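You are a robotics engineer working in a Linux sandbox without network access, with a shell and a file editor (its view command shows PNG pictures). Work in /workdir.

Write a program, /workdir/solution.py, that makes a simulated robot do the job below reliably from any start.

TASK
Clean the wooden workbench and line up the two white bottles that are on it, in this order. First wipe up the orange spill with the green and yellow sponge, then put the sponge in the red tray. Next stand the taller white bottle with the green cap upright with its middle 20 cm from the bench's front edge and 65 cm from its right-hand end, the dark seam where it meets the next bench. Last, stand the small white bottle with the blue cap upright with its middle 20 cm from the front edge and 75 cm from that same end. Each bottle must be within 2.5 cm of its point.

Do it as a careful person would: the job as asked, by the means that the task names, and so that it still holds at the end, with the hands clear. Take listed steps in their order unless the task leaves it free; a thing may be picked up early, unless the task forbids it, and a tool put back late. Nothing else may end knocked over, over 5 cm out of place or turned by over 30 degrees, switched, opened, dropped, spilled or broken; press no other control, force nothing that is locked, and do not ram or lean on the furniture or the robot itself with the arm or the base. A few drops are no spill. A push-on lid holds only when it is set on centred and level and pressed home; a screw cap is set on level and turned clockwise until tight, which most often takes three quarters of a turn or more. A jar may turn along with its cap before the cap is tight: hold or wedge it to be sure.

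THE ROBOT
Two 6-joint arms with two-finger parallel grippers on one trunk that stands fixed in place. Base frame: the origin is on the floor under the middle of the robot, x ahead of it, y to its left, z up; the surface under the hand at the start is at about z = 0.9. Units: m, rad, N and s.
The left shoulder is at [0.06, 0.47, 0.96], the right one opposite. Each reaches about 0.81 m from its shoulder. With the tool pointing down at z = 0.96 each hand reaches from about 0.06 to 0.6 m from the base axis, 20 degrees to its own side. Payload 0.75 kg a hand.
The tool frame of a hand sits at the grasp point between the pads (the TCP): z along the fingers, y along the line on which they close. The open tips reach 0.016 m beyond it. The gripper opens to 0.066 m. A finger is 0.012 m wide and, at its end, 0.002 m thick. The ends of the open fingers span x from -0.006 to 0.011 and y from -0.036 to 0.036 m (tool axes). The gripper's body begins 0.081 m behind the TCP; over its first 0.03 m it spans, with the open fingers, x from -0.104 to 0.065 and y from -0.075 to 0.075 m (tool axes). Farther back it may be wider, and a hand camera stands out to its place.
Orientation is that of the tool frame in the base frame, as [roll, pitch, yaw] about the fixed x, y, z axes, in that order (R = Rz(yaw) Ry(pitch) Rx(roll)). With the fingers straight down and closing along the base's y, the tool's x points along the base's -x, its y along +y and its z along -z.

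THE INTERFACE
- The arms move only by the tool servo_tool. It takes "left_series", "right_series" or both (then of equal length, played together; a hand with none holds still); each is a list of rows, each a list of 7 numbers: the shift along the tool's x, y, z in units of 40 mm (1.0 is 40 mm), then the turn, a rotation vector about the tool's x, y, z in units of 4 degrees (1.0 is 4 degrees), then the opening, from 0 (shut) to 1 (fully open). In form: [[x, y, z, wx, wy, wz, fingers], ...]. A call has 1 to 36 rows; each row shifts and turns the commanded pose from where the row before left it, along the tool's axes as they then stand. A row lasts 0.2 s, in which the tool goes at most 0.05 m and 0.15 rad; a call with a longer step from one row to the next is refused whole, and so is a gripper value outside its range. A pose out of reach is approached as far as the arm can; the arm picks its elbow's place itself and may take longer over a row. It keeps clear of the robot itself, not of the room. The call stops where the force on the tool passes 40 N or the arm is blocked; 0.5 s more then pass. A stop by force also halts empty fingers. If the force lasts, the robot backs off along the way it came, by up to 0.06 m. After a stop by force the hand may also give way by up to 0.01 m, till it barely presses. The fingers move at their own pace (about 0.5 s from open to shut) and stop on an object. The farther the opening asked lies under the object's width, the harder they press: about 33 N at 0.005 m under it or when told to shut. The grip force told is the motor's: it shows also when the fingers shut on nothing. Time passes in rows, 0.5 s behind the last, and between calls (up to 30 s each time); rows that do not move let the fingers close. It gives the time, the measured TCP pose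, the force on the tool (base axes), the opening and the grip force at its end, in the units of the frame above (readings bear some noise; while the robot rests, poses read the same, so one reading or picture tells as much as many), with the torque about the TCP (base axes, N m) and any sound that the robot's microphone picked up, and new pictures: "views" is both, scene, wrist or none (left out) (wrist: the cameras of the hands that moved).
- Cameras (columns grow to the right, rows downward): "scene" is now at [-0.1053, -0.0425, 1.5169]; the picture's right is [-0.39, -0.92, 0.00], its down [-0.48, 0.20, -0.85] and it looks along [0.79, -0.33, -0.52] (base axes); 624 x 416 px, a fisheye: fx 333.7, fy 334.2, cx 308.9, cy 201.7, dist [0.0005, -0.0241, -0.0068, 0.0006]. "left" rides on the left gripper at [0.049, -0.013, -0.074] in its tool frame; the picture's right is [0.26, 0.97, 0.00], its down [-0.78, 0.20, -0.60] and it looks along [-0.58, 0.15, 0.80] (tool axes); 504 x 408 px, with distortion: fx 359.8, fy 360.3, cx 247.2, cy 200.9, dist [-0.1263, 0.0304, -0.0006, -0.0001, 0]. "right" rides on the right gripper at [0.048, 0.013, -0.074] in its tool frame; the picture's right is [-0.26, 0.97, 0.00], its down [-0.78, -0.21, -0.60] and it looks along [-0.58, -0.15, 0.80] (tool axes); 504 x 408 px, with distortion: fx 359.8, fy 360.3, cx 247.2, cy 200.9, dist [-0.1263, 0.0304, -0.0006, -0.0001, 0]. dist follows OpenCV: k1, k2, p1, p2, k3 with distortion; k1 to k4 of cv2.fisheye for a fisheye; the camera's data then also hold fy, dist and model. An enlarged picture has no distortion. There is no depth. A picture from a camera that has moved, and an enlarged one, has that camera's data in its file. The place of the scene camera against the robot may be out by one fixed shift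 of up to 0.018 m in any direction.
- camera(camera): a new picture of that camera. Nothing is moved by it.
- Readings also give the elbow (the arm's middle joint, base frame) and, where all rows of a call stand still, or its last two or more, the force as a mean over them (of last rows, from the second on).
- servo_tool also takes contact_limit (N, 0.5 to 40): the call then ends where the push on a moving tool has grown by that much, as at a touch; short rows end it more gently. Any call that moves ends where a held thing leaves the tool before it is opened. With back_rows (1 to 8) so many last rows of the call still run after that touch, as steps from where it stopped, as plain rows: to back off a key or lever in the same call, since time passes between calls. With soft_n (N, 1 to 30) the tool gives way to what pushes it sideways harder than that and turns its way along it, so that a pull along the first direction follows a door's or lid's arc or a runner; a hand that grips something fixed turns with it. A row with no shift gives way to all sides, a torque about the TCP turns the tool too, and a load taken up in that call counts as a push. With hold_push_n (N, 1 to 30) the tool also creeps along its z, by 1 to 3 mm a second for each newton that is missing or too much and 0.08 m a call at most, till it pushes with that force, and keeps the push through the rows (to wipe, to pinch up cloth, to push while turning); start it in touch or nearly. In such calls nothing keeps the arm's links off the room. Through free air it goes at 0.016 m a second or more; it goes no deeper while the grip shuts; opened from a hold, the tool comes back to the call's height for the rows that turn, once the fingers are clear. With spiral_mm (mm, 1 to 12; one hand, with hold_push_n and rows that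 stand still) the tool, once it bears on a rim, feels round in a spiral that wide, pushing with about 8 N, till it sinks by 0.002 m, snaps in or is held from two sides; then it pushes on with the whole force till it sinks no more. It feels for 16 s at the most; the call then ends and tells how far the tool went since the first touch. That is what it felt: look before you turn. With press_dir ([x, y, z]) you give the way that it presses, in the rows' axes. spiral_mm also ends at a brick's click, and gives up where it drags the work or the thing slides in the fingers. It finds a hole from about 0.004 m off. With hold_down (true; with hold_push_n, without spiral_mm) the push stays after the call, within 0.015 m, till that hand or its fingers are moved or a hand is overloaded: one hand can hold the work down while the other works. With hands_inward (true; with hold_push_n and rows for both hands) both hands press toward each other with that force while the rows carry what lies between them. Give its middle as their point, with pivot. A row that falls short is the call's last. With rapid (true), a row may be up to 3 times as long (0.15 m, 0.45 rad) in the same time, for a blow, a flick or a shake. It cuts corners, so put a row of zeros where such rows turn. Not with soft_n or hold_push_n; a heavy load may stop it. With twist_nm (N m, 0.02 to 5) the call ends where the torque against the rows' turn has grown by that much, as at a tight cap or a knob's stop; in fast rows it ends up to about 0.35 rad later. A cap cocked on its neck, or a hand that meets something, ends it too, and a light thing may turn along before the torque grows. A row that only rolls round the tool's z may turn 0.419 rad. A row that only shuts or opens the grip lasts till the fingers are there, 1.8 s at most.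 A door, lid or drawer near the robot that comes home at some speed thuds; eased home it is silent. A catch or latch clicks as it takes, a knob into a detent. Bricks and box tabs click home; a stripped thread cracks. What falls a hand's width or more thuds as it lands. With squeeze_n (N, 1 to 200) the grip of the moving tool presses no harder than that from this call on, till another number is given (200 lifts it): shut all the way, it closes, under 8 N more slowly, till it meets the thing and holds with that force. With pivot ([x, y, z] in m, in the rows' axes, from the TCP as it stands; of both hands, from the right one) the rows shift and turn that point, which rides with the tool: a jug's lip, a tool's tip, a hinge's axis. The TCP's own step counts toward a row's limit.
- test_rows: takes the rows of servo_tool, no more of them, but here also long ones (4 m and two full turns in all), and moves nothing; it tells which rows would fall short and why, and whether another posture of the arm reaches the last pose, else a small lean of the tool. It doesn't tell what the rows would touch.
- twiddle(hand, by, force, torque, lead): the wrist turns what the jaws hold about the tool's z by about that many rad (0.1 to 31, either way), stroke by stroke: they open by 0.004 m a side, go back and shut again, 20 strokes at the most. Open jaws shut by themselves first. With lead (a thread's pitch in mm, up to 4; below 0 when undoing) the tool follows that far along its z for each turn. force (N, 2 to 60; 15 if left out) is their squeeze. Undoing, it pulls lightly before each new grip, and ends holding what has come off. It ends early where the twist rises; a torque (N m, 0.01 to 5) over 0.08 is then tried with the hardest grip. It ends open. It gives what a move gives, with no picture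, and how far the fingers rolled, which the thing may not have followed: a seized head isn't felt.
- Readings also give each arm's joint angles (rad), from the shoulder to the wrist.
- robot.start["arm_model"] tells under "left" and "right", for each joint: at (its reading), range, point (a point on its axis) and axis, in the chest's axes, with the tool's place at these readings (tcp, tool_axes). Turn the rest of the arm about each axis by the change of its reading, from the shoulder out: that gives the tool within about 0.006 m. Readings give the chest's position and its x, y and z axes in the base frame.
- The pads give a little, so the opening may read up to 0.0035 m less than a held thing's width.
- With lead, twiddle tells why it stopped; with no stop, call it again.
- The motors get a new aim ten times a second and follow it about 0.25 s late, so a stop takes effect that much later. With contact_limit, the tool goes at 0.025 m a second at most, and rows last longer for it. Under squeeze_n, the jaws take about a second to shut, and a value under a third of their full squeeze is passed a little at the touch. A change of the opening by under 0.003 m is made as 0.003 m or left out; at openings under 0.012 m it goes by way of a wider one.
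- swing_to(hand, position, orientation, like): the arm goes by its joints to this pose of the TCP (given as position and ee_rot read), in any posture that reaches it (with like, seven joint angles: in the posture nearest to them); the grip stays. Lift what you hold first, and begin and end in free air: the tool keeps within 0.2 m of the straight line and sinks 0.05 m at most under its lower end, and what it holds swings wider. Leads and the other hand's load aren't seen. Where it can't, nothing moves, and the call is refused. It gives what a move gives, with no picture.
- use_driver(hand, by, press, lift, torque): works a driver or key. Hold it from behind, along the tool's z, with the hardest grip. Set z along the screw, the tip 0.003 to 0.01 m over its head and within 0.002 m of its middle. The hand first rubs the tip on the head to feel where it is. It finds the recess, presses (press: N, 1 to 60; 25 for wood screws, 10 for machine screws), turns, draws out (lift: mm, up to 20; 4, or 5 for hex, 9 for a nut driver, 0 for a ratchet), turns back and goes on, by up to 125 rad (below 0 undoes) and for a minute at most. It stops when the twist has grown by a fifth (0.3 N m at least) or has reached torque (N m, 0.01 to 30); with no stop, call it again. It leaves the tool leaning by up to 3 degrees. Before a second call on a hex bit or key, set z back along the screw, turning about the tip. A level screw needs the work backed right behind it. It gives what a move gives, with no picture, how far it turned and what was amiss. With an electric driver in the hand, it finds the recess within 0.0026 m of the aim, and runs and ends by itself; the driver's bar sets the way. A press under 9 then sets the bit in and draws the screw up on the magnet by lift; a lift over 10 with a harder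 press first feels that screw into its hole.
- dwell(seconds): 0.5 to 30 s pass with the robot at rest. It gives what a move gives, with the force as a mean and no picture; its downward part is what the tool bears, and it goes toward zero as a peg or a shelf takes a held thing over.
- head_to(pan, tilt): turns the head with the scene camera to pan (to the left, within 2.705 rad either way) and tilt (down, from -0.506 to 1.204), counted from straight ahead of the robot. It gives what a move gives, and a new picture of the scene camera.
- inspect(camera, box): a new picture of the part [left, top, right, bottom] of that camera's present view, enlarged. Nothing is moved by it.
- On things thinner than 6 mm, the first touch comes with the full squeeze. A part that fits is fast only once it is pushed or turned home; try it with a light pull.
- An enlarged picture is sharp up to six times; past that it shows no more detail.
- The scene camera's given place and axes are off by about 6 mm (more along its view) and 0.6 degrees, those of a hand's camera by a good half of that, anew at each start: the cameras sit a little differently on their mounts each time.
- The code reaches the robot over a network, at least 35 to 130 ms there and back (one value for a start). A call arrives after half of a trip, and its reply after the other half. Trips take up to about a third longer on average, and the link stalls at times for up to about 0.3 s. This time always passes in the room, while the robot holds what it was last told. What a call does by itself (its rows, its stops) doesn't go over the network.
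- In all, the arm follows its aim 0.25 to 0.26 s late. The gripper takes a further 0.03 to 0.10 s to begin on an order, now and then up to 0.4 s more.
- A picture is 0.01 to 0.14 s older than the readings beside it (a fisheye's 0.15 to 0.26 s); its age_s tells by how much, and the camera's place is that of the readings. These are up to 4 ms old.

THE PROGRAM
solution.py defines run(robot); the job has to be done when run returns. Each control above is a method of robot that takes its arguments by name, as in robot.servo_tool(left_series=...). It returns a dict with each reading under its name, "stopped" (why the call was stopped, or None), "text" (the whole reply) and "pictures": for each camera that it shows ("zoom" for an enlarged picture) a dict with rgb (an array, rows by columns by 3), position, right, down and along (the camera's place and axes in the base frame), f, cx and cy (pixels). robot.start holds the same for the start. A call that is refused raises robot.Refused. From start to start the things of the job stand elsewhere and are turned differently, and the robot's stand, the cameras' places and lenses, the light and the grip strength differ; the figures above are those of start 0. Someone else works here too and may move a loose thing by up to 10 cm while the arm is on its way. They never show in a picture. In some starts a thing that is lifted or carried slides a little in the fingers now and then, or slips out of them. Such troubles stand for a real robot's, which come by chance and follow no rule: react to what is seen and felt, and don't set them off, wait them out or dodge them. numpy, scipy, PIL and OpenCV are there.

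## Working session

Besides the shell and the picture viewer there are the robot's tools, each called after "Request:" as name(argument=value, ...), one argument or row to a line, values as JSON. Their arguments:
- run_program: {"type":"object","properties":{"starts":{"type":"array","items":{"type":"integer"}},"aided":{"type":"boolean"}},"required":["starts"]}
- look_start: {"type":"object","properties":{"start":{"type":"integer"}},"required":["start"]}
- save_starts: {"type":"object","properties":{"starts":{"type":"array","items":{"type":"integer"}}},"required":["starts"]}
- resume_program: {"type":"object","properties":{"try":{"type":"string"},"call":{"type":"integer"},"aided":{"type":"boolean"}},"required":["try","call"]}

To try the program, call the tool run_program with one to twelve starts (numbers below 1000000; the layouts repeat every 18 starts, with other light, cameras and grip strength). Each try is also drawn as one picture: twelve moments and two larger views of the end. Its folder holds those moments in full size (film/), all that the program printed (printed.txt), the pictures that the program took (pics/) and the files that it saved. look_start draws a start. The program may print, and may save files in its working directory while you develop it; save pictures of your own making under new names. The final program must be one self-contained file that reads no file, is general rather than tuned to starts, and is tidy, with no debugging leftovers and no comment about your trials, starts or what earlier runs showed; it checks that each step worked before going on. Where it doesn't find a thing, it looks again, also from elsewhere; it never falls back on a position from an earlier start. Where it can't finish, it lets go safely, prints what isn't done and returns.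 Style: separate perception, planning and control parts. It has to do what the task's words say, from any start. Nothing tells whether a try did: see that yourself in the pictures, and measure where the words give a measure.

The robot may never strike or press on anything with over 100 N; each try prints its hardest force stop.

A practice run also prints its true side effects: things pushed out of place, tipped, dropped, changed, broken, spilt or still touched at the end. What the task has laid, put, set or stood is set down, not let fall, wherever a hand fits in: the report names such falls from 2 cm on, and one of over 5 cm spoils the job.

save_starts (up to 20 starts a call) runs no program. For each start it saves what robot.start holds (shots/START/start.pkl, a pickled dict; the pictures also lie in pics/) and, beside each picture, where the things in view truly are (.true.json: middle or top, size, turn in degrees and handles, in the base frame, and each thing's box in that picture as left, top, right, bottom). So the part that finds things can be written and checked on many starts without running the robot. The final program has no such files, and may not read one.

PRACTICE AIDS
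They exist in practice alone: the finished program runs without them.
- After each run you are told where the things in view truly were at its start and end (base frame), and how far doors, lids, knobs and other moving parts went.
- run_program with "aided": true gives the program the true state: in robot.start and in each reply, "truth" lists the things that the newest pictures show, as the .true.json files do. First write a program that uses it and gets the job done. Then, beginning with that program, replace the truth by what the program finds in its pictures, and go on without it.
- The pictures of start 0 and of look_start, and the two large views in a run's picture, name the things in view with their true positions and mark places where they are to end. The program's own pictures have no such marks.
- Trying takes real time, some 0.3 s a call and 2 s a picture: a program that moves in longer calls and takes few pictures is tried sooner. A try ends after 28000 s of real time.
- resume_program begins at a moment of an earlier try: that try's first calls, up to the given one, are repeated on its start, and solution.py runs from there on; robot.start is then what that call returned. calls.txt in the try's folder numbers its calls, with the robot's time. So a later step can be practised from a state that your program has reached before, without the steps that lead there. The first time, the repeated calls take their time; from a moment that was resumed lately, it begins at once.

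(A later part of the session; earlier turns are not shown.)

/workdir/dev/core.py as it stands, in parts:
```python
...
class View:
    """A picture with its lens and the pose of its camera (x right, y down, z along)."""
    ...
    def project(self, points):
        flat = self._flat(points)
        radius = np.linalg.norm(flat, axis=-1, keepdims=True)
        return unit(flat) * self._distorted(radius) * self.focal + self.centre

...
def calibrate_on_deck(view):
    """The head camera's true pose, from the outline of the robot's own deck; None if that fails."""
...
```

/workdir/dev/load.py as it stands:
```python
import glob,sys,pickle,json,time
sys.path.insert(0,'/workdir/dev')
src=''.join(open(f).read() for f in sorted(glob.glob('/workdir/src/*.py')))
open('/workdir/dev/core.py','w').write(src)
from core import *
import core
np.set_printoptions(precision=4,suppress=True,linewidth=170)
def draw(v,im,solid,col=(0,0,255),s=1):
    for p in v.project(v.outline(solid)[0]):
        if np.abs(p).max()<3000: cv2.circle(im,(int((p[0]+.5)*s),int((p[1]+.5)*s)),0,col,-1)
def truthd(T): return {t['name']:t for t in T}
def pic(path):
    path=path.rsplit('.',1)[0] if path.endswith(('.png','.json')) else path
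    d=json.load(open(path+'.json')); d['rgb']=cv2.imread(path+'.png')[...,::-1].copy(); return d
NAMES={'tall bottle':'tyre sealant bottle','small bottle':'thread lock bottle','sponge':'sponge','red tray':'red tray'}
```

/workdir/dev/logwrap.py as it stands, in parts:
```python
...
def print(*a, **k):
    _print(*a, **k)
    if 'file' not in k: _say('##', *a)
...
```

Request:
run_program(
  starts=[61,62,63,64,65,66],
  aided=true,
)

```text
start 61: the program ran to its end; ended at 81 s after 59 calls; force stops 1, the hardest at 40 N; side effects: sponge was dropped, not set down; sponge was let fall 10 cm into its place; picture: runs/034_start61/film.png
truly, at the start (base frame, m): sponge middle [0.3, -0.16, 0.916]; red tray middle [0.454, -0.326, 0.922], turned -70.0 degrees; tyre sealant bottle middle [0.426, 0.099, 0.965], turned 60.0 degrees; tyre bench top top [0.368, 0.02, 0.9], turned -90.0 degrees; thread lock bottle middle [0.304, 0.106, 0.945], turned -68.0 degrees; tube patch middle [0.3, -0.32, 0.901], turned 90.0 degrees; tube patch middle [0.32, -0.36, 0.901], turned 90.0 degrees; tube patch middle [0.3, -0.4, 0.901], turned 90.0 degrees; air hose middle [0.637, 0.043, 0.912]; air chuck middle [0.71, -0.085, 0.957], turned -90.0 degrees; rubber mallet middle [0.545, 0.32, 0.929], turned 90.0 degrees
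truly, at the end (base frame, m): sponge middle [0.45, -0.284, 0.92]; red tray middle [0.454, -0.326, 0.922], turned -70.0 degrees; tyre sealant bottle middle [0.426, 0.099, 0.965], turned 60.0 degrees; tyre bench top top [0.368, 0.02, 0.9], turned -90.0 degrees; thread lock bottle middle [0.304, 0.106, 0.945], turned -68.0 degrees; half-filled inner tube middle [0.4, -0.58, 0.915], turned 130.0 degrees; tube patch middle [0.3, -0.4, 0.901], turned 90.0 degrees; scooter wheel middle [0.37, 0.62, 0.925], turned -70.0 degrees; tube patch middle [0.32, -0.36, 0.901], turned 90.0 degrees; tube patch middle [0.3, -0.32, 0.901], turned 90.0 degrees; rubber mallet middle [0.545, 0.32, 0.929], turned 90.0 degrees; patch press start button middle [0.593, -0.6, 0.93], slid to -0.0 (shut 0.0, open 0.003); patch press power switch middle [0.58, -0.655, 0.924], turned to -0.0 degrees (shut 0.0, open 50.0); half-filled inner tube middle [0.36, -0.85, 0.915], turned 130.0 degrees
truly, parts that move: patch press start button slides from 0 (shut) to 3 (open) mm: -0 at the start, -0 to -0 on the way, -0 at the end; patch press power switch turns from 0 (shut) to 50 (open) degrees: -0 at the start, -0 to -0 on the way, -0 at the end; tyre inflator vent button slides from 0 (shut) to 3 (open) mm: -0 at the start, -0 to -0 on the way, -0 at the end; tyre inflator fill button slides from 0 (shut) to 3 (open) mm: -0 at the start, -0 to -0 on the way, -0 at the end; tyre inflator pressure dial turns from 0 (shut) to 120 (open) degrees: -0 at the start, -0 to -0 on the way, -0 at the end; bead breaker lever turns from 0 (shut) to 70 (open) degrees: -0 at the start, -0 to -0 on the way, -0 at the end
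TROUBLE sponge dropped at [ 0.453 -0.289  1.031] 9
Setback: injected.
The job is done.

start 62: the program ran to its end; ended at 157 s after 103 calls; force stops 0; side effects: sponge tipped; sponge was dropped, not set down; sponge was let fall 12 cm into its place; picture: runs/034_start62/film.png
truly, at the start (base frame, m): sponge middle [0.316, -0.14, 0.916]; red tray middle [0.481, -0.149, 0.922], turned -180.0 degrees; tyre sealant bottle middle [0.483, 0.178, 0.965], turned -26.0 degrees; tyre bench top top [0.418, 0.07, 0.9], turned -90.0 degrees; thread lock bottle middle [0.401, 0.179, 0.945], turned -2.0 degrees; tube patch middle [0.35, -0.27, 0.901], turned 90.0 degrees; tube patch middle [0.37, -0.31, 0.901], turned 90.0 degrees; tube patch middle [0.35, -0.35, 0.901], turned 90.0 degrees; air hose middle [0.687, 0.093, 0.912]; rubber mallet middle [0.595, 0.37, 0.929], turned 90.0 degrees
truly, at the end (base frame, m): sponge middle [0.496, -0.158, 0.936]; red tray middle [0.481, -0.149, 0.922], turned -180.0 degrees; tyre sealant bottle middle [0.483, 0.178, 0.965], turned -26.0 degrees; tyre bench top top [0.418, 0.07, 0.9], turned -90.0 degrees; thread lock bottle middle [0.401, 0.179, 0.945], turned -2.0 degrees; half-filled inner tube middle [0.45, -0.53, 0.915], turned 130.0 degrees; tube patch middle [0.35, -0.35, 0.901], turned 90.0 degrees; tube patch middle [0.37, -0.31, 0.901], turned 90.0 degrees; scooter wheel middle [0.42, 0.67, 0.925], turned -70.0 degrees; tube patch middle [0.35, -0.27, 0.901], turned 90.0 degrees; half-filled inner tube middle [0.41, -0.8, 0.915], turned 130.0 degrees; rubber mallet middle [0.595, 0.37, 0.929], turned 90.0 degrees; patch press power switch middle [0.63, -0.605, 0.924], turned to -0.0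 degrees (shut 0.0, open 50.0); patch press start button middle [0.643, -0.55, 0.93], slid to -0.0 (shut 0.0, open 0.003)
truly, parts that move: patch press power switch turns from 0 (shut) to 50 (open) degrees: -0 at the start, -0 to -0 on the way, -0 at the end; patch press start button slides from 0 (shut) to 3 (open) mm: -0 at the start, -0 to -0 on the way, -0 at the end; tyre inflator vent button slides from 0 (shut) to 3 (open) mm: -0 at the start, -0 to -0 on the way, -0 at the end; tyre inflator fill button slides from 0 (shut) to 3 (open) mm: -0 at the start, -0 to -0 on the way, -0 at the end; tyre inflator pressure dial turns from 0 (shut) to 120 (open) degrees: -0 at the start, -0 to -0 on the way, -0 at the end; compressor power switch turns from 0 (shut) to 50 (open) degrees: -0 at the start, -0 to -0 on the way, -0 at the end; compressor drain valve turns from 0 (shut) to 90 (open) degrees: -0 at the start, -0 to -0 on the way, -0 at the end
TROUBLE sponge dropped at [ 0.443 -0.104  1.076] 15
Setback: injected.
Setback: the hand's camera does not see the sponge where it was.
The job is done.

start 63: the program ran to its end; ended at 382 s after 259 calls; force stops 0; side effects: sponge tipped; sponge was dropped, not set down; sponge was let fall 9 cm into its place; picture: runs/034_start63/film.png
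truly, at the start (base frame, m): sponge middle [0.41, -0.147, 0.916]; red tray middle [0.525, -0.343, 0.922], turned 91.0 degrees; tyre sealant bottle middle [0.489, 0.169, 0.965], turned 92.0 degrees; tyre bench top top [0.418, 0.02, 0.9], turned -90.0 degrees; thread lock bottle middle [0.429, 0.196, 0.945], turned 52.0 degrees; tube patch middle [0.35, -0.32, 0.901], turned 90.0 degrees; tube patch middle [0.37, -0.36, 0.901], turned 90.0 degrees; tube patch middle [0.35, -0.4, 0.901], turned 90.0 degrees; air hose middle [0.687, 0.043, 0.912]
truly, at the end (base frame, m): sponge middle [0.535, -0.351, 0.92]; red tray middle [0.525, -0.343, 0.922], turned 91.0 degrees; tyre sealant bottle middle [0.489, 0.169, 0.965], turned 92.0 degrees; tyre bench top top [0.418, 0.02, 0.9], turned -90.0 degrees; thread lock bottle middle [0.429, 0.196, 0.945], turned 52.0 degrees; tube patch middle [0.35, -0.4, 0.901], turned 90.0 degrees; half-filled inner tube middle [0.45, -0.58, 0.915], turned 130.0 degrees; tube patch middle [0.37, -0.36, 0.901], turned 90.0 degrees; scooter wheel middle [0.42, 0.62, 0.925], turned -70.0 degrees; tube patch middle [0.35, -0.32, 0.901], turned 90.0 degrees; rubber mallet middle [0.595, 0.32, 0.929], turned 90.0 degrees; half-filled inner tube middle [0.41, -0.85, 0.915], turned 130.0 degrees; patch press start button middle [0.643, -0.6, 0.93], slid to -0.0 (shut 0.0, open 0.003); patch press power switch middle [0.63, -0.655, 0.924], turned to -0.0 degrees (shut 0.0, open 50.0)
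truly, parts that move: patch press start button slides from 0 (shut) to 3 (open) mm: -0 at the start, -0 to -0 on the way, -0 at the end; patch press power switch turns from 0 (shut) to 50 (open) degrees: -0 at the start, -0 to -0 on the way, -0 at the end; tyre inflator vent button slides from 0 (shut) to 3 (open) mm: -0 at the start, -0 to -0 on the way, -0 at the end; tyre inflator fill button slides from 0 (shut) to 3 (open) mm: -0 at the start, -0 to -0 on the way, -0 at the end; tyre inflator pressure dial turns from 0 (shut) to 120 (open) degrees: -0 at the start, -0 to -0 on the way, -0 at the end; bead breaker lever turns from 0 (shut) to 70 (open) degrees: -0 at the start, -0 to -0 on the way, -0 at the end; compressor power switch turns from 0 (shut) to 50 (open) degrees: -0 at the start, -0 to -0 on the way, -0 at the end; compressor drain valve turns from 0 (shut) to 90 (open) degrees: -0 at the start, -0 to -0 on the way, -0 at the end
TROUBLE sponge dropped at [ 0.513 -0.275  1.027] 12
Setback: injected.
Setback: not found: sponge.
Setback: not found: sponge.
Setback: not found: sponge.
Setback: not found: sponge.
Setback: not found: sponge.
Setback: not found: sponge.
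Setback: not found: sponge.
Setback: not found: sponge.
Setback: not found: sponge.
Setback: not found: sponge.
Setback: not found: sponge.
Not done: wiping up the spill; putting the sponge in the red tray.

start 64: the program ran to its end; ended at 76 s after 57 calls; force stops 0; side effects: sponge was dropped, not set down; sponge was let fall 8 cm into its place; picture: runs/034_start64/film.png
truly, at the start (base frame, m): sponge middle [0.405, -0.148, 0.916]; red tray middle [0.447, -0.337, 0.922], turned 167.0 degrees; tyre sealant bottle middle [0.441, 0.126, 0.965], turned 99.0 degrees; tyre bench top top [0.368, 0.02, 0.9], turned -90.0 degrees; thread lock bottle middle [0.261, 0.155, 0.945], turned -34.0 degrees; tube patch middle [0.3, -0.32, 0.901], turned 90.0 degrees; tube patch middle [0.32, -0.36, 0.901], turned 90.0 degrees; tube patch middle [0.3, -0.4, 0.901], turned 90.0 degrees; air hose middle [0.637, 0.043, 0.912]
truly, at the end (base frame, m): sponge middle [0.469, -0.346, 0.92]; red tray middle [0.447, -0.337, 0.922], turned 167.0 degrees; tyre sealant bottle middle [0.441, 0.126, 0.965], turned 99.0 degrees; tyre bench top top [0.368, 0.02, 0.9], turned -90.0 degrees; thread lock bottle middle [0.261, 0.155, 0.945], turned -34.0 degrees; half-filled inner tube middle [0.4, -0.58, 0.915], turned 130.0 degrees; tube patch middle [0.3, -0.4, 0.901], turned 90.0 degrees; scooter wheel middle [0.37, 0.62, 0.925], turned -70.0 degrees; tube patch middle [0.32, -0.36, 0.901], turned 90.0 degrees; tube patch middle [0.3, -0.32, 0.901], turned 90.0 degrees; rubber mallet middle [0.545, 0.32, 0.929], turned 90.0 degrees; patch press start button middle [0.593, -0.6, 0.93], slid to -0.0 (shut 0.0, open 0.003); patch press power switch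 middle [0.58, -0.655, 0.924], turned to -0.0 degrees (shut 0.0, open 50.0); half-filled inner tube middle [0.36, -0.85, 0.915], turned 130.0 degrees
truly, parts that move: patch press start button slides from 0 (shut) to 3 (open) mm: -0 at the start, -0 to -0 on the way, -0 at the end; patch press power switch turns from 0 (shut) to 50 (open) degrees: -0 at the start, -0 to -0 on the way, -0 at the end; tyre inflator vent button slides from 0 (shut) to 3 (open) mm: -0 at the start, -0 to -0 on the way, -0 at the end; tyre inflator fill button slides from 0 (shut) to 3 (open) mm: -0 at the start, -0 to -0 on the way, -0 at the end; tyre inflator pressure dial turns from 0 (shut) to 120 (open) degrees: -0 at the start, -0 to -0 on the way, -0 at the end; bead breaker lever turns from 0 (shut) to 70 (open) degrees: -0 at the start, -0 to -0 on the way, -0 at the end
TROUBLE sponge dropped at [ 0.466 -0.345  1.014] 2
Setback: injected.
The job is done.

start 65: the program ran to its end; ended at 76 s after 58 calls; force stops 0; side effects: sponge was dropped, not set down; sponge was let fall 10 cm into its place; picture: runs/034_start65/film.png
truly, at the start (base frame, m): sponge middle [0.282, -0.176, 0.916]; red tray middle [0.456, -0.243, 0.922], turned -107.0 degrees; tyre sealant bottle middle [0.422, 0.122, 0.965], turned -136.0 degrees; tyre bench top top [0.368, 0.02, 0.9], turned -90.0 degrees; thread lock bottle middle [0.321, 0.107, 0.945], turned 114.0 degrees; tube patch middle [0.3, -0.32, 0.901], turned 90.0 degrees; tube patch middle [0.32, -0.36, 0.901], turned 90.0 degrees; tube patch middle [0.3, -0.4, 0.901], turned 90.0 degrees; air hose middle [0.637, 0.043, 0.912]; rubber mallet middle [0.545, 0.32, 0.929], turned 90.0 degrees
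truly, at the end (base frame, m): sponge middle [0.45, -0.216, 0.92]; red tray middle [0.456, -0.243, 0.922], turned -107.0 degrees; tyre sealant bottle middle [0.422, 0.122, 0.965], turned -136.0 degrees; tyre bench top top [0.368, 0.02, 0.9], turned -90.0 degrees; thread lock bottle middle [0.321, 0.107, 0.945], turned 114.0 degrees; half-filled inner tube middle [0.4, -0.58, 0.915], turned 130.0 degrees; tube patch middle [0.3, -0.4, 0.901], turned 90.0 degrees; scooter wheel middle [0.37, 0.62, 0.925], turned -70.0 degrees; tube patch middle [0.32, -0.36, 0.901], turned 90.0 degrees; tube patch middle [0.3, -0.32, 0.901], turned 90.0 degrees; rubber mallet middle [0.545, 0.32, 0.929], turned 90.0 degrees; patch press start button middle [0.593, -0.6, 0.93], slid to -0.0 (shut 0.0, open 0.003); patch press power switch middle [0.58, -0.655, 0.924], turned to -0.0 degrees (shut 0.0, open 50.0); half-filled inner tube middle [0.36, -0.85, 0.915], turned 130.0 degrees
truly, parts that move: patch press start button slides from 0 (shut) to 3 (open) mm: -0 at the start, -0 to -0 on the way, -0 at the end; patch press power switch turns from 0 (shut) to 50 (open) degrees: -0 at the start, -0 to -0 on the way, -0 at the end; tyre inflator vent button slides from 0 (shut) to 3 (open) mm: -0 at the start, -0 to -0 on the way, -0 at the end; tyre inflator fill button slides from 0 (shut) to 3 (open) mm: -0 at the start, -0 to -0 on the way, -0 at the end; tyre inflator pressure dial turns from 0 (shut) to 120 (open) degrees: -0 at the start, -0 to -0 on the way, -0 at the end; bead breaker lever turns from 0 (shut) to 70 (open) degrees: -0 at the start, -0 to -0 on the way, -0 at the end
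TROUBLE sponge dropped at [ 0.452 -0.22   1.029] 8
Setback: injected.
The job is done.

start 66: the program ran to its end; ended at 86 s after 58 calls; force stops 0; side effects: sponge was dropped, not set down; sponge was let fall 9 cm into its place; picture: runs/034_start66/film.png
truly, at the start (base frame, m): sponge middle [0.26, -0.168, 0.916]; red tray middle [0.438, -0.292, 0.922], turned 86.0 degrees; tyre sealant bottle middle [0.445, 0.058, 0.965], turned -90.0 degrees; tyre bench top top [0.368, -0.03, 0.9], turned -90.0 degrees; thread lock bottle middle [0.309, 0.077, 0.945], turned 145.0 degrees; tube patch middle [0.3, -0.37, 0.901], turned 90.0 degrees; tube patch middle [0.32, -0.41, 0.901], turned 90.0 degrees; tube patch middle [0.3, -0.45, 0.901], turned 90.0 degrees; air hose middle [0.637, -0.007, 0.912]; half-filled inner tube middle [0.4, -0.63, 0.915], turned 130.0 degrees; rubber mallet middle [0.545, 0.27, 0.929], turned 90.0 degrees; air chuck middle [0.71, -0.135, 0.957], turned -90.0 degrees
truly, at the end (base frame, m): sponge middle [0.428, -0.275, 0.92]; red tray middle [0.438, -0.292, 0.922], turned 86.0 degrees; tyre sealant bottle middle [0.445, 0.058, 0.965], turned -90.0 degrees; tyre bench top top [0.368, -0.03, 0.9], turned -90.0 degrees; thread lock bottle middle [0.309, 0.077, 0.945], turned 145.0 degrees; tube patch middle [0.3, -0.45, 0.901], turned 90.0 degrees; scooter wheel middle [0.37, 0.57, 0.925], turned -70.0 degrees; tube patch middle [0.32, -0.41, 0.901], turned 90.0 degrees; half-filled inner tube middle [0.4, -0.63, 0.915], turned 130.0 degrees; tube patch middle [0.3, -0.37, 0.901], turned 90.0 degrees; rubber mallet middle [0.545, 0.27, 0.929], turned 90.0 degrees; patch press start button middle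 [0.593, -0.65, 0.93], slid to -0.0 (shut 0.0, open 0.003); patch press power switch middle [0.58, -0.705, 0.924], turned to -0.0 degrees (shut 0.0, open 50.0)
truly, parts that move: patch press start button slides from 0 (shut) to 3 (open) mm: -0 at the start, -0 to -0 on the way, -0 at the end; patch press power switch turns from 0 (shut) to 50 (open) degrees: -0 at the start, -0 to -0 on the way, -0 at the end; tyre inflator vent button slides from 0 (shut) to 3 (open) mm: -0 at the start, -0 to -0 on the way, -0 at the end; tyre inflator fill button slides from 0 (shut) to 3 (open) mm: -0 at the start, -0 to -0 on the way, -0 at the end; tyre inflator pressure dial turns from 0 (shut) to 120 (open) degrees: -0 at the start, -0 to -0 on the way, -0 at the end; bead breaker lever turns from 0 (shut) to 70 (open) degrees: -0 at the start, -0 to -0 on the way, -0 at the end
TROUBLE sponge dropped at [ 0.441 -0.297  1.033] 6
Setback: injected.
The job is done.
```

```bash
cd /workdir; cat /tmp/t25.out | grep -v '\[\] ' ; wc -l /tmp/t25.out; python3 - <<'EOF'
import glob,re,ast,numpy as np
for d in sorted(glob.glob('runs/03[0-3]_*')+glob.glob('runs/02[4-7]_*')):
    rel=[]
    try: L=open(d+'/log.txt').read().split('\n')
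    except: continue
    for l in L:
        m=re.search(r'(rise<take|move<rub_over|move<bring).* p(\[.*?\]).*\| spong (\[.*?\])',l)
        if m: rel.append(round((ast.literal_eval(m.group(2))[2]-ast.literal_eval(m.group(3))[2])*1000))
    if rel and max(rel)-min(rel)>=8: print(d,rel[:24])
EOF
cd dev; python3 - <<'EOF'
from load import *
ims=[]
for s in (62,63):
    d=f'/workdir/runs/034_start{s}'; Z=sorted(glob.glob(d+'/pics/*_zoom.png'))
    w=View(pic(sorted(glob.glob(d+'/pics/*_scene.png'))[1])); cam=calibrate_on_deck(w)
    c={62:(0.49,-0.155,0.92),63:(0.53,-0.345,0.92)}[s]
    best=max(Z[-12:],key=lambda z:(lambda v:v.focal[0]*(abs(v.project(c)-v.size/2)<v.size/3).all())(View(pic(z),cam)))
    print(best); v=View(pic(best),cam); im=v.rgb[...,::-1].copy(); p=v.project(c).astype(int); r=int(0.13*v.focal[0]/0.85)
    ims.append(cv2.resize(cv2.copyMakeBorder(im,r,r,r,r,0)[p[1]:p[1]+2*r,p[0]:p[0]+2*r],(400,400)))
cv2.imwrite('v.png',np.hstack(ims))
EOF
grep -E 'survey \{|##|sight' /workdir/runs/034_start62/log.txt | cut -c1-180 | tail -12
```

```text
61 7 tall bottle [0.38, 0.02] ['aside tall '] 21
112 4 small bottle [0.39, 0.03] ['strokes -0.3'] 5
196 16 tall bottle [0.44, -0.04] ['aside tall '] 25
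222 6 tall bottle [0.49, 0.01] ['aside tall '] 15
223 7 tall bottle [0.39, 0.04] ['strokes -0.8'] 5
241 7 tall bottle [0.42, 0.03] ['strokes -0.7'] 5
199 /tmp/t25.out
runs/025_start15 [13, 14, 12, 13, 10, 13, 38, 37, 38, 38, 39, 39, 39, 37, 37, 36, 36, 35, 35, 8, 9, 9, 10, 14]
runs/025_start17 [7, 9, 0, 0, 8, 9]
runs/026_start1 [-3, 0, 3, 10, 11, 9, 10, 6, 6, 6, 12, 13, 3, 3, 4, 10, 11, 13, 13, 2, 2]
runs/026_start10 [17, 18, 18, 14, 15, 15, 11, 12, 17, 17, 12, 13, 17, 17, 15, 16, 17, 18, 7, 7, 7, 8, 4, 5]
runs/026_start15 [13, 14, 11, 12, 16, 16, 15, 15, 7, 8]
runs/026_start4 [16, 17, 9, 10, 9, 11, 11, 11, 9, 10, 9, 10, 13, 14, 13, 14, 12, 13, 9, 10, 10, 12]
runs/026_start7 [11, 12, 15, 16, 3, 4, 16, 17, 6, 7, 9, 9, 16, 19, 9, 9, 12, 12, 15, 16, 6, 7]
runs/030_start37 [14, 15, 15, 15, 14, 13, 11, 8, 8, 10, 12, 14, 16, 15, 16, 16, 16, 15, 13, 11, 9, 9]
/workdir/runs/034_start62/pics/106_zoom.png
/workdir/runs/034_start63/pics/261_zoom.png
16 cam view<sight
    sight sponge tool-axes shift [2.1, 2.5, 2.2] turn [-1.9, 0.5, 1.3] in-tool [7.6, 2.6, 89.1] corr [0.0, 0.0, 0.0] [0.0, 0.0, 0.0]
18 cam view<sight
    sight sponge tool-axes shift [-0.6, -0.6, -0.6] turn [-0.2, 0.3, 0.5] in-tool [4.2, -1.3, 55.7] corr [-1.4, 0.6, -2.3] [1.9, -0.5, -1.3]
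## TROUBLE sponge dropped at [ 0.443 -0.104  1.076] 15
## Setback: injected.
    survey {'small': ([0.405, 0.178], 0), 'tall ': ([0.487, 0.177], 0), 'red t': ([0.485, -0.152], 0), 'spong': ([0.488, -0.159], 90)} corner [0.2683, -0.6828]
79 cam view<sight
    sight sponge NONE
## Setback: the hand's camera does not see the sponge where it was.
    survey {'small': ([0.405, 0.178], 0), 'tall ': ([0.487, 0.177], 0), 'red t': ([0.485, -0.152], 0), 'spong': ([0.494, -0.151], 179)} corner [0.2683, -0.6828]
## The job is done.
```

View /workdir/dev/v.png

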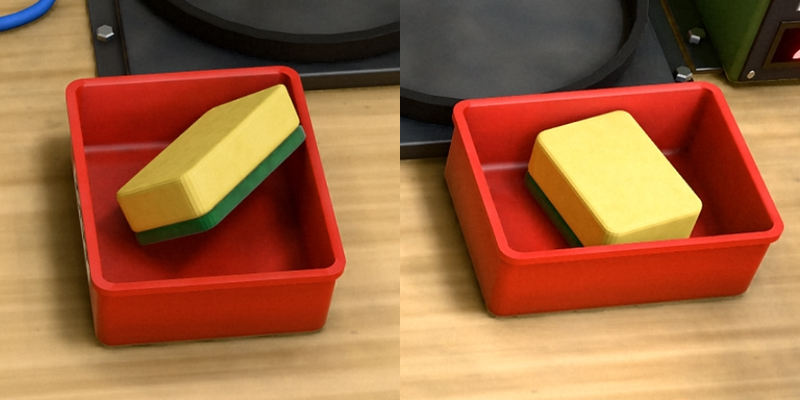

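```bash
cd /workdir; ls; wc -l src/*.py; cat dev/build.sh; cat src/a_geometry.py
```

```text
__pycache__
dev
pics
runs
shots
solution.py
src
start0
  212 src/a_geometry.py
  545 src/b_perception.py
  405 src/c_planning.py
  203 src/d_control.py
  409 src/e_job.py
 1774 total
#!/bin/bash
cd /workdir; cat src/*.py $@ > solution.py; python3 -m py_compile solution.py
"""Wipe up the spill, put the sponge in the red tray and line up the two white bottles.

The file has five parts: geometry, perception, planning, control and the job itself.
Lengths are in metres, angles in radians, and poses in the robot's base frame.
"""
from dataclasses import dataclass, replace
from functools import cached_property, partial
from itertools import chain, product

import cv2
import numpy as np
from scipy import ndimage
from scipy.optimize import least_squares
from scipy.spatial import cKDTree
from scipy.spatial.transform import Rotation

BENCH_Z = 0.9
UP = np.array([0.0, 0.0, 1.0])


class Setback(Exception):
    """A step did not work out; it may be tried again after a new look."""


# ======================================================================================
# Geometry: poses and the shapes of the things
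# ======================================================================================

def unit(vectors):
    return vectors / np.maximum(np.linalg.norm(vectors, axis=-1, keepdims=True), 1e-9)


def turn(rotation_vector):
    return Rotation.from_rotvec(rotation_vector).as_matrix()


def heading_of(vector):
    return np.arctan2(vector[1], vector[0])


def level_direction(heading):
    return np.array([np.cos(heading), np.sin(heading), 0.0])


def wrapped(angle):
    return (angle + np.pi) % (2 * np.pi) - np.pi


@dataclass(frozen=True, eq=False)
class Pose:
    position: np.ndarray
    axes: np.ndarray

    @staticmethod
    def level(position, heading=0.0):
        return Pose(np.asarray(position, float), turn(heading * UP))

    @staticmethod
    def motion(rotation_vector, shift, pivot):
        """The motion that turns about the pivot and then shifts."""
        axes = turn(rotation_vector)
        return Pose(pivot - axes @ pivot + shift, axes)

    def __matmul__(self, other):
        return Pose(self.apply(other.position), self.axes @ other.axes)

    def apply(self, points):
        return np.asarray(points, float) @ self.axes.T + self.position

    def inverse(self):
        return Pose(-self.axes.T @ self.position, self.axes.T)

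    def shifted(self, shift):
        return Pose(self.position + shift, self.axes)

    def rotation_to(self, other):
        return Rotation.from_matrix(other.axes @ self.axes.T).as_rotvec()

    def distance_to(self, other):
        return np.linalg.norm(other.position - self.position)

    def is_near(self, other, distance, angle):
        return self.distance_to(other) < distance and np.linalg.norm(self.rotation_to(other)) < angle

    def steps_through(self, waypoints, length, angle):
        """Poses on the way from this one through the waypoints, none further apart than given."""
        poses = []
        for start, end in zip([self] + waypoints, waypoints):
            shift, rotation = end.position - start.position, start.rotation_to(end)
            count = int(np.ceil(max(np.linalg.norm(shift) / length, np.linalg.norm(rotation) / angle, 1) - 1e-6))
            poses += [Pose(start.position + shift * t, turn(rotation * t) @ start.axes)
                      for t in np.arange(1, count + 1) / count]
        return poses

    @property
    def lean(self):
        """The angle between the pose's z axis and the vertical."""
        return np.arccos(np.clip(self.axes[2, 2], -1, 1))


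IDENTITY = Pose.level((0, 0, 0))


def lathe(profile, count=32):
    """Rings of points about the z axis, one for each (radius, height)."""
    angles = np.linspace(0, 2 * np.pi, count, endpoint=False)
    return np.array([(r * np.cos(a), r * np.sin(a), z) for r, z in profile for a in angles])


def slab(length, width, corner, heights):
    """Rounded rectangles of points, one at each height."""
    points = []
    for quarter, (sx, sy) in enumerate(((1, 1), (-1, 1), (-1, -1), (1, -1))):
        for a in (quarter + np.linspace(0, 1, 5)) * np.pi / 2:
            x = sx * (length / 2 - corner) + corner * np.cos(a)
            y = sy * (width / 2 - corner) + corner * np.sin(a)
            points += [(x, y, z) for z in heights]
    return np.array(points)


def box_skin(low, high, spacing, walls_only=False):
    """Points all over the faces of a box."""
    ticks = [np.linspace(a, b, int(np.ceil((b - a) / spacing)) + 1) for a, b in zip(low, high)]
    points = np.stack(np.meshgrid(*ticks), -1).reshape(-1, 3)
    outermost = np.isclose(points, low) | np.isclose(points, high)
    return points[outermost[:, :2 if walls_only else 3].any(axis=1)]


@dataclass(frozen=True, eq=False)
class Bottle:
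    """A white bottle with a coloured cap. Its frame is at the foot, with z toward the cap."""
    name: str
    colour: str
    body: tuple
    cap: tuple
    grip_height: float

    @property
    def radius(self):
        return max(r for r, _ in self.body)

    @property
    def height(self):
        return self.cap[-1][1]

    def radius_at(self, height):
        radii, heights = np.transpose(self.body + self.cap)
        return np.interp(height, heights, radii)

    @cached_property
    def skin(self):
        heights = np.linspace(0, self.height, int(self.height / 0.007))
        return lathe(zip(self.radius_at(heights), heights), 16)

    def parts(self, colours):
        """The convex parts, each with the mask of the colours that it can have."""
        own = colours.mask(self.colour)
        return [(lathe(self.cap), own), (lathe(self.body), own | colours.mask("white"))]


class Sponge:
    """The frame is at the middle, with x along the length and z toward the green face."""
    name = "sponge"
    size = np.array([0.095, 0.065, 0.032])
    skin = box_skin(-size / 2, size / 2, 0.008)
    green_layer = np.vstack([slab(0.095, 0.065, 0.008, (0.009, 0.015)), slab(0.093, 0.063, 0.007, (0.016,))])
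    foam, whole = slab(0.095, 0.065, 0.008, (-0.015, 0.009)), slab(0.095, 0.065, 0.008, (-0.015, 0.015))

    def parts(self, colours):
        green = colours.mask("green")
        return [(self.green_layer, green), (self.whole, green | colours.mask("yellow"))]

    @staticmethod
    def is_on_edge(pose):
        return abs(pose.axes[2, 1]) > abs(pose.axes[2, 2])

    def extent(self, pose):
        """Its length, breadth and height as it lies."""
        return self.size[[0, 2, 1]] if self.is_on_edge(pose) else self.size

    def laid(self, pose, point, heading):
        """Its pose when it lies on a point, with this heading and the same face down as now."""
        upward = pose.axes[2, 1:]
        roll = np.round(np.arctan2(*upward) / (np.pi / 2)) * np.pi / 2
        return Pose(point + self.extent(pose)[2] / 2 * UP, turn(heading * UP) @ turn((roll, 0, 0)))


class Tray:
    """The frame is under the middle, with x along the length."""
    name = "red tray"
    inside, height, floor = np.array([0.154, 0.124]), 0.045, 0.004
    skin = np.vstack([box_skin((-0.082, -0.067, 0), (0.082, 0.067, 0.045), 0.006, walls_only=True),
                      box_skin((-0.077, -0.062, 0), (0.077, 0.062, 0.045), 0.006, walls_only=True)])
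    whole = np.vstack([slab(0.165, 0.135, 0.008, (0.041, 0.045)), slab(0.158, 0.128, 0.008, (0.0,))])

    def walls_facing(self, point):
        """The walls whose outer sides face the point."""
        return [self.skin[sign * self.skin[:, axis] > self.inside[axis] / 2 - 0.001]
                for axis, sign in product((0, 1), (-1, 1)) if sign * point[axis] > self.inside[axis] / 2]

    def parts(self, colours):
        return [(self.whole, colours.mask("red"))]


SPONGE, TRAY = Sponge(), Tray()
TALL_BOTTLE = Bottle("tall bottle", "green",
                     ((0.022, 0), (0.024, 0.003), (0.024, 0.087), (0.022, 0.092), (0.009, 0.104)),
                     ((0.011, 0.106), (0.003, 0.13)), grip_height=0.066)
SMALL_BOTTLE = Bottle("small bottle", "blue",
                      ((0.0145, 0), (0.016, 0.002), (0.016, 0.059), (0.0145, 0.063), (0.009, 0.071)),
                      ((0.011, 0.073), (0.003, 0.09)), grip_height=0.04)
BOTTLES = (TALL_BOTTLE, SMALL_BOTTLE)
```

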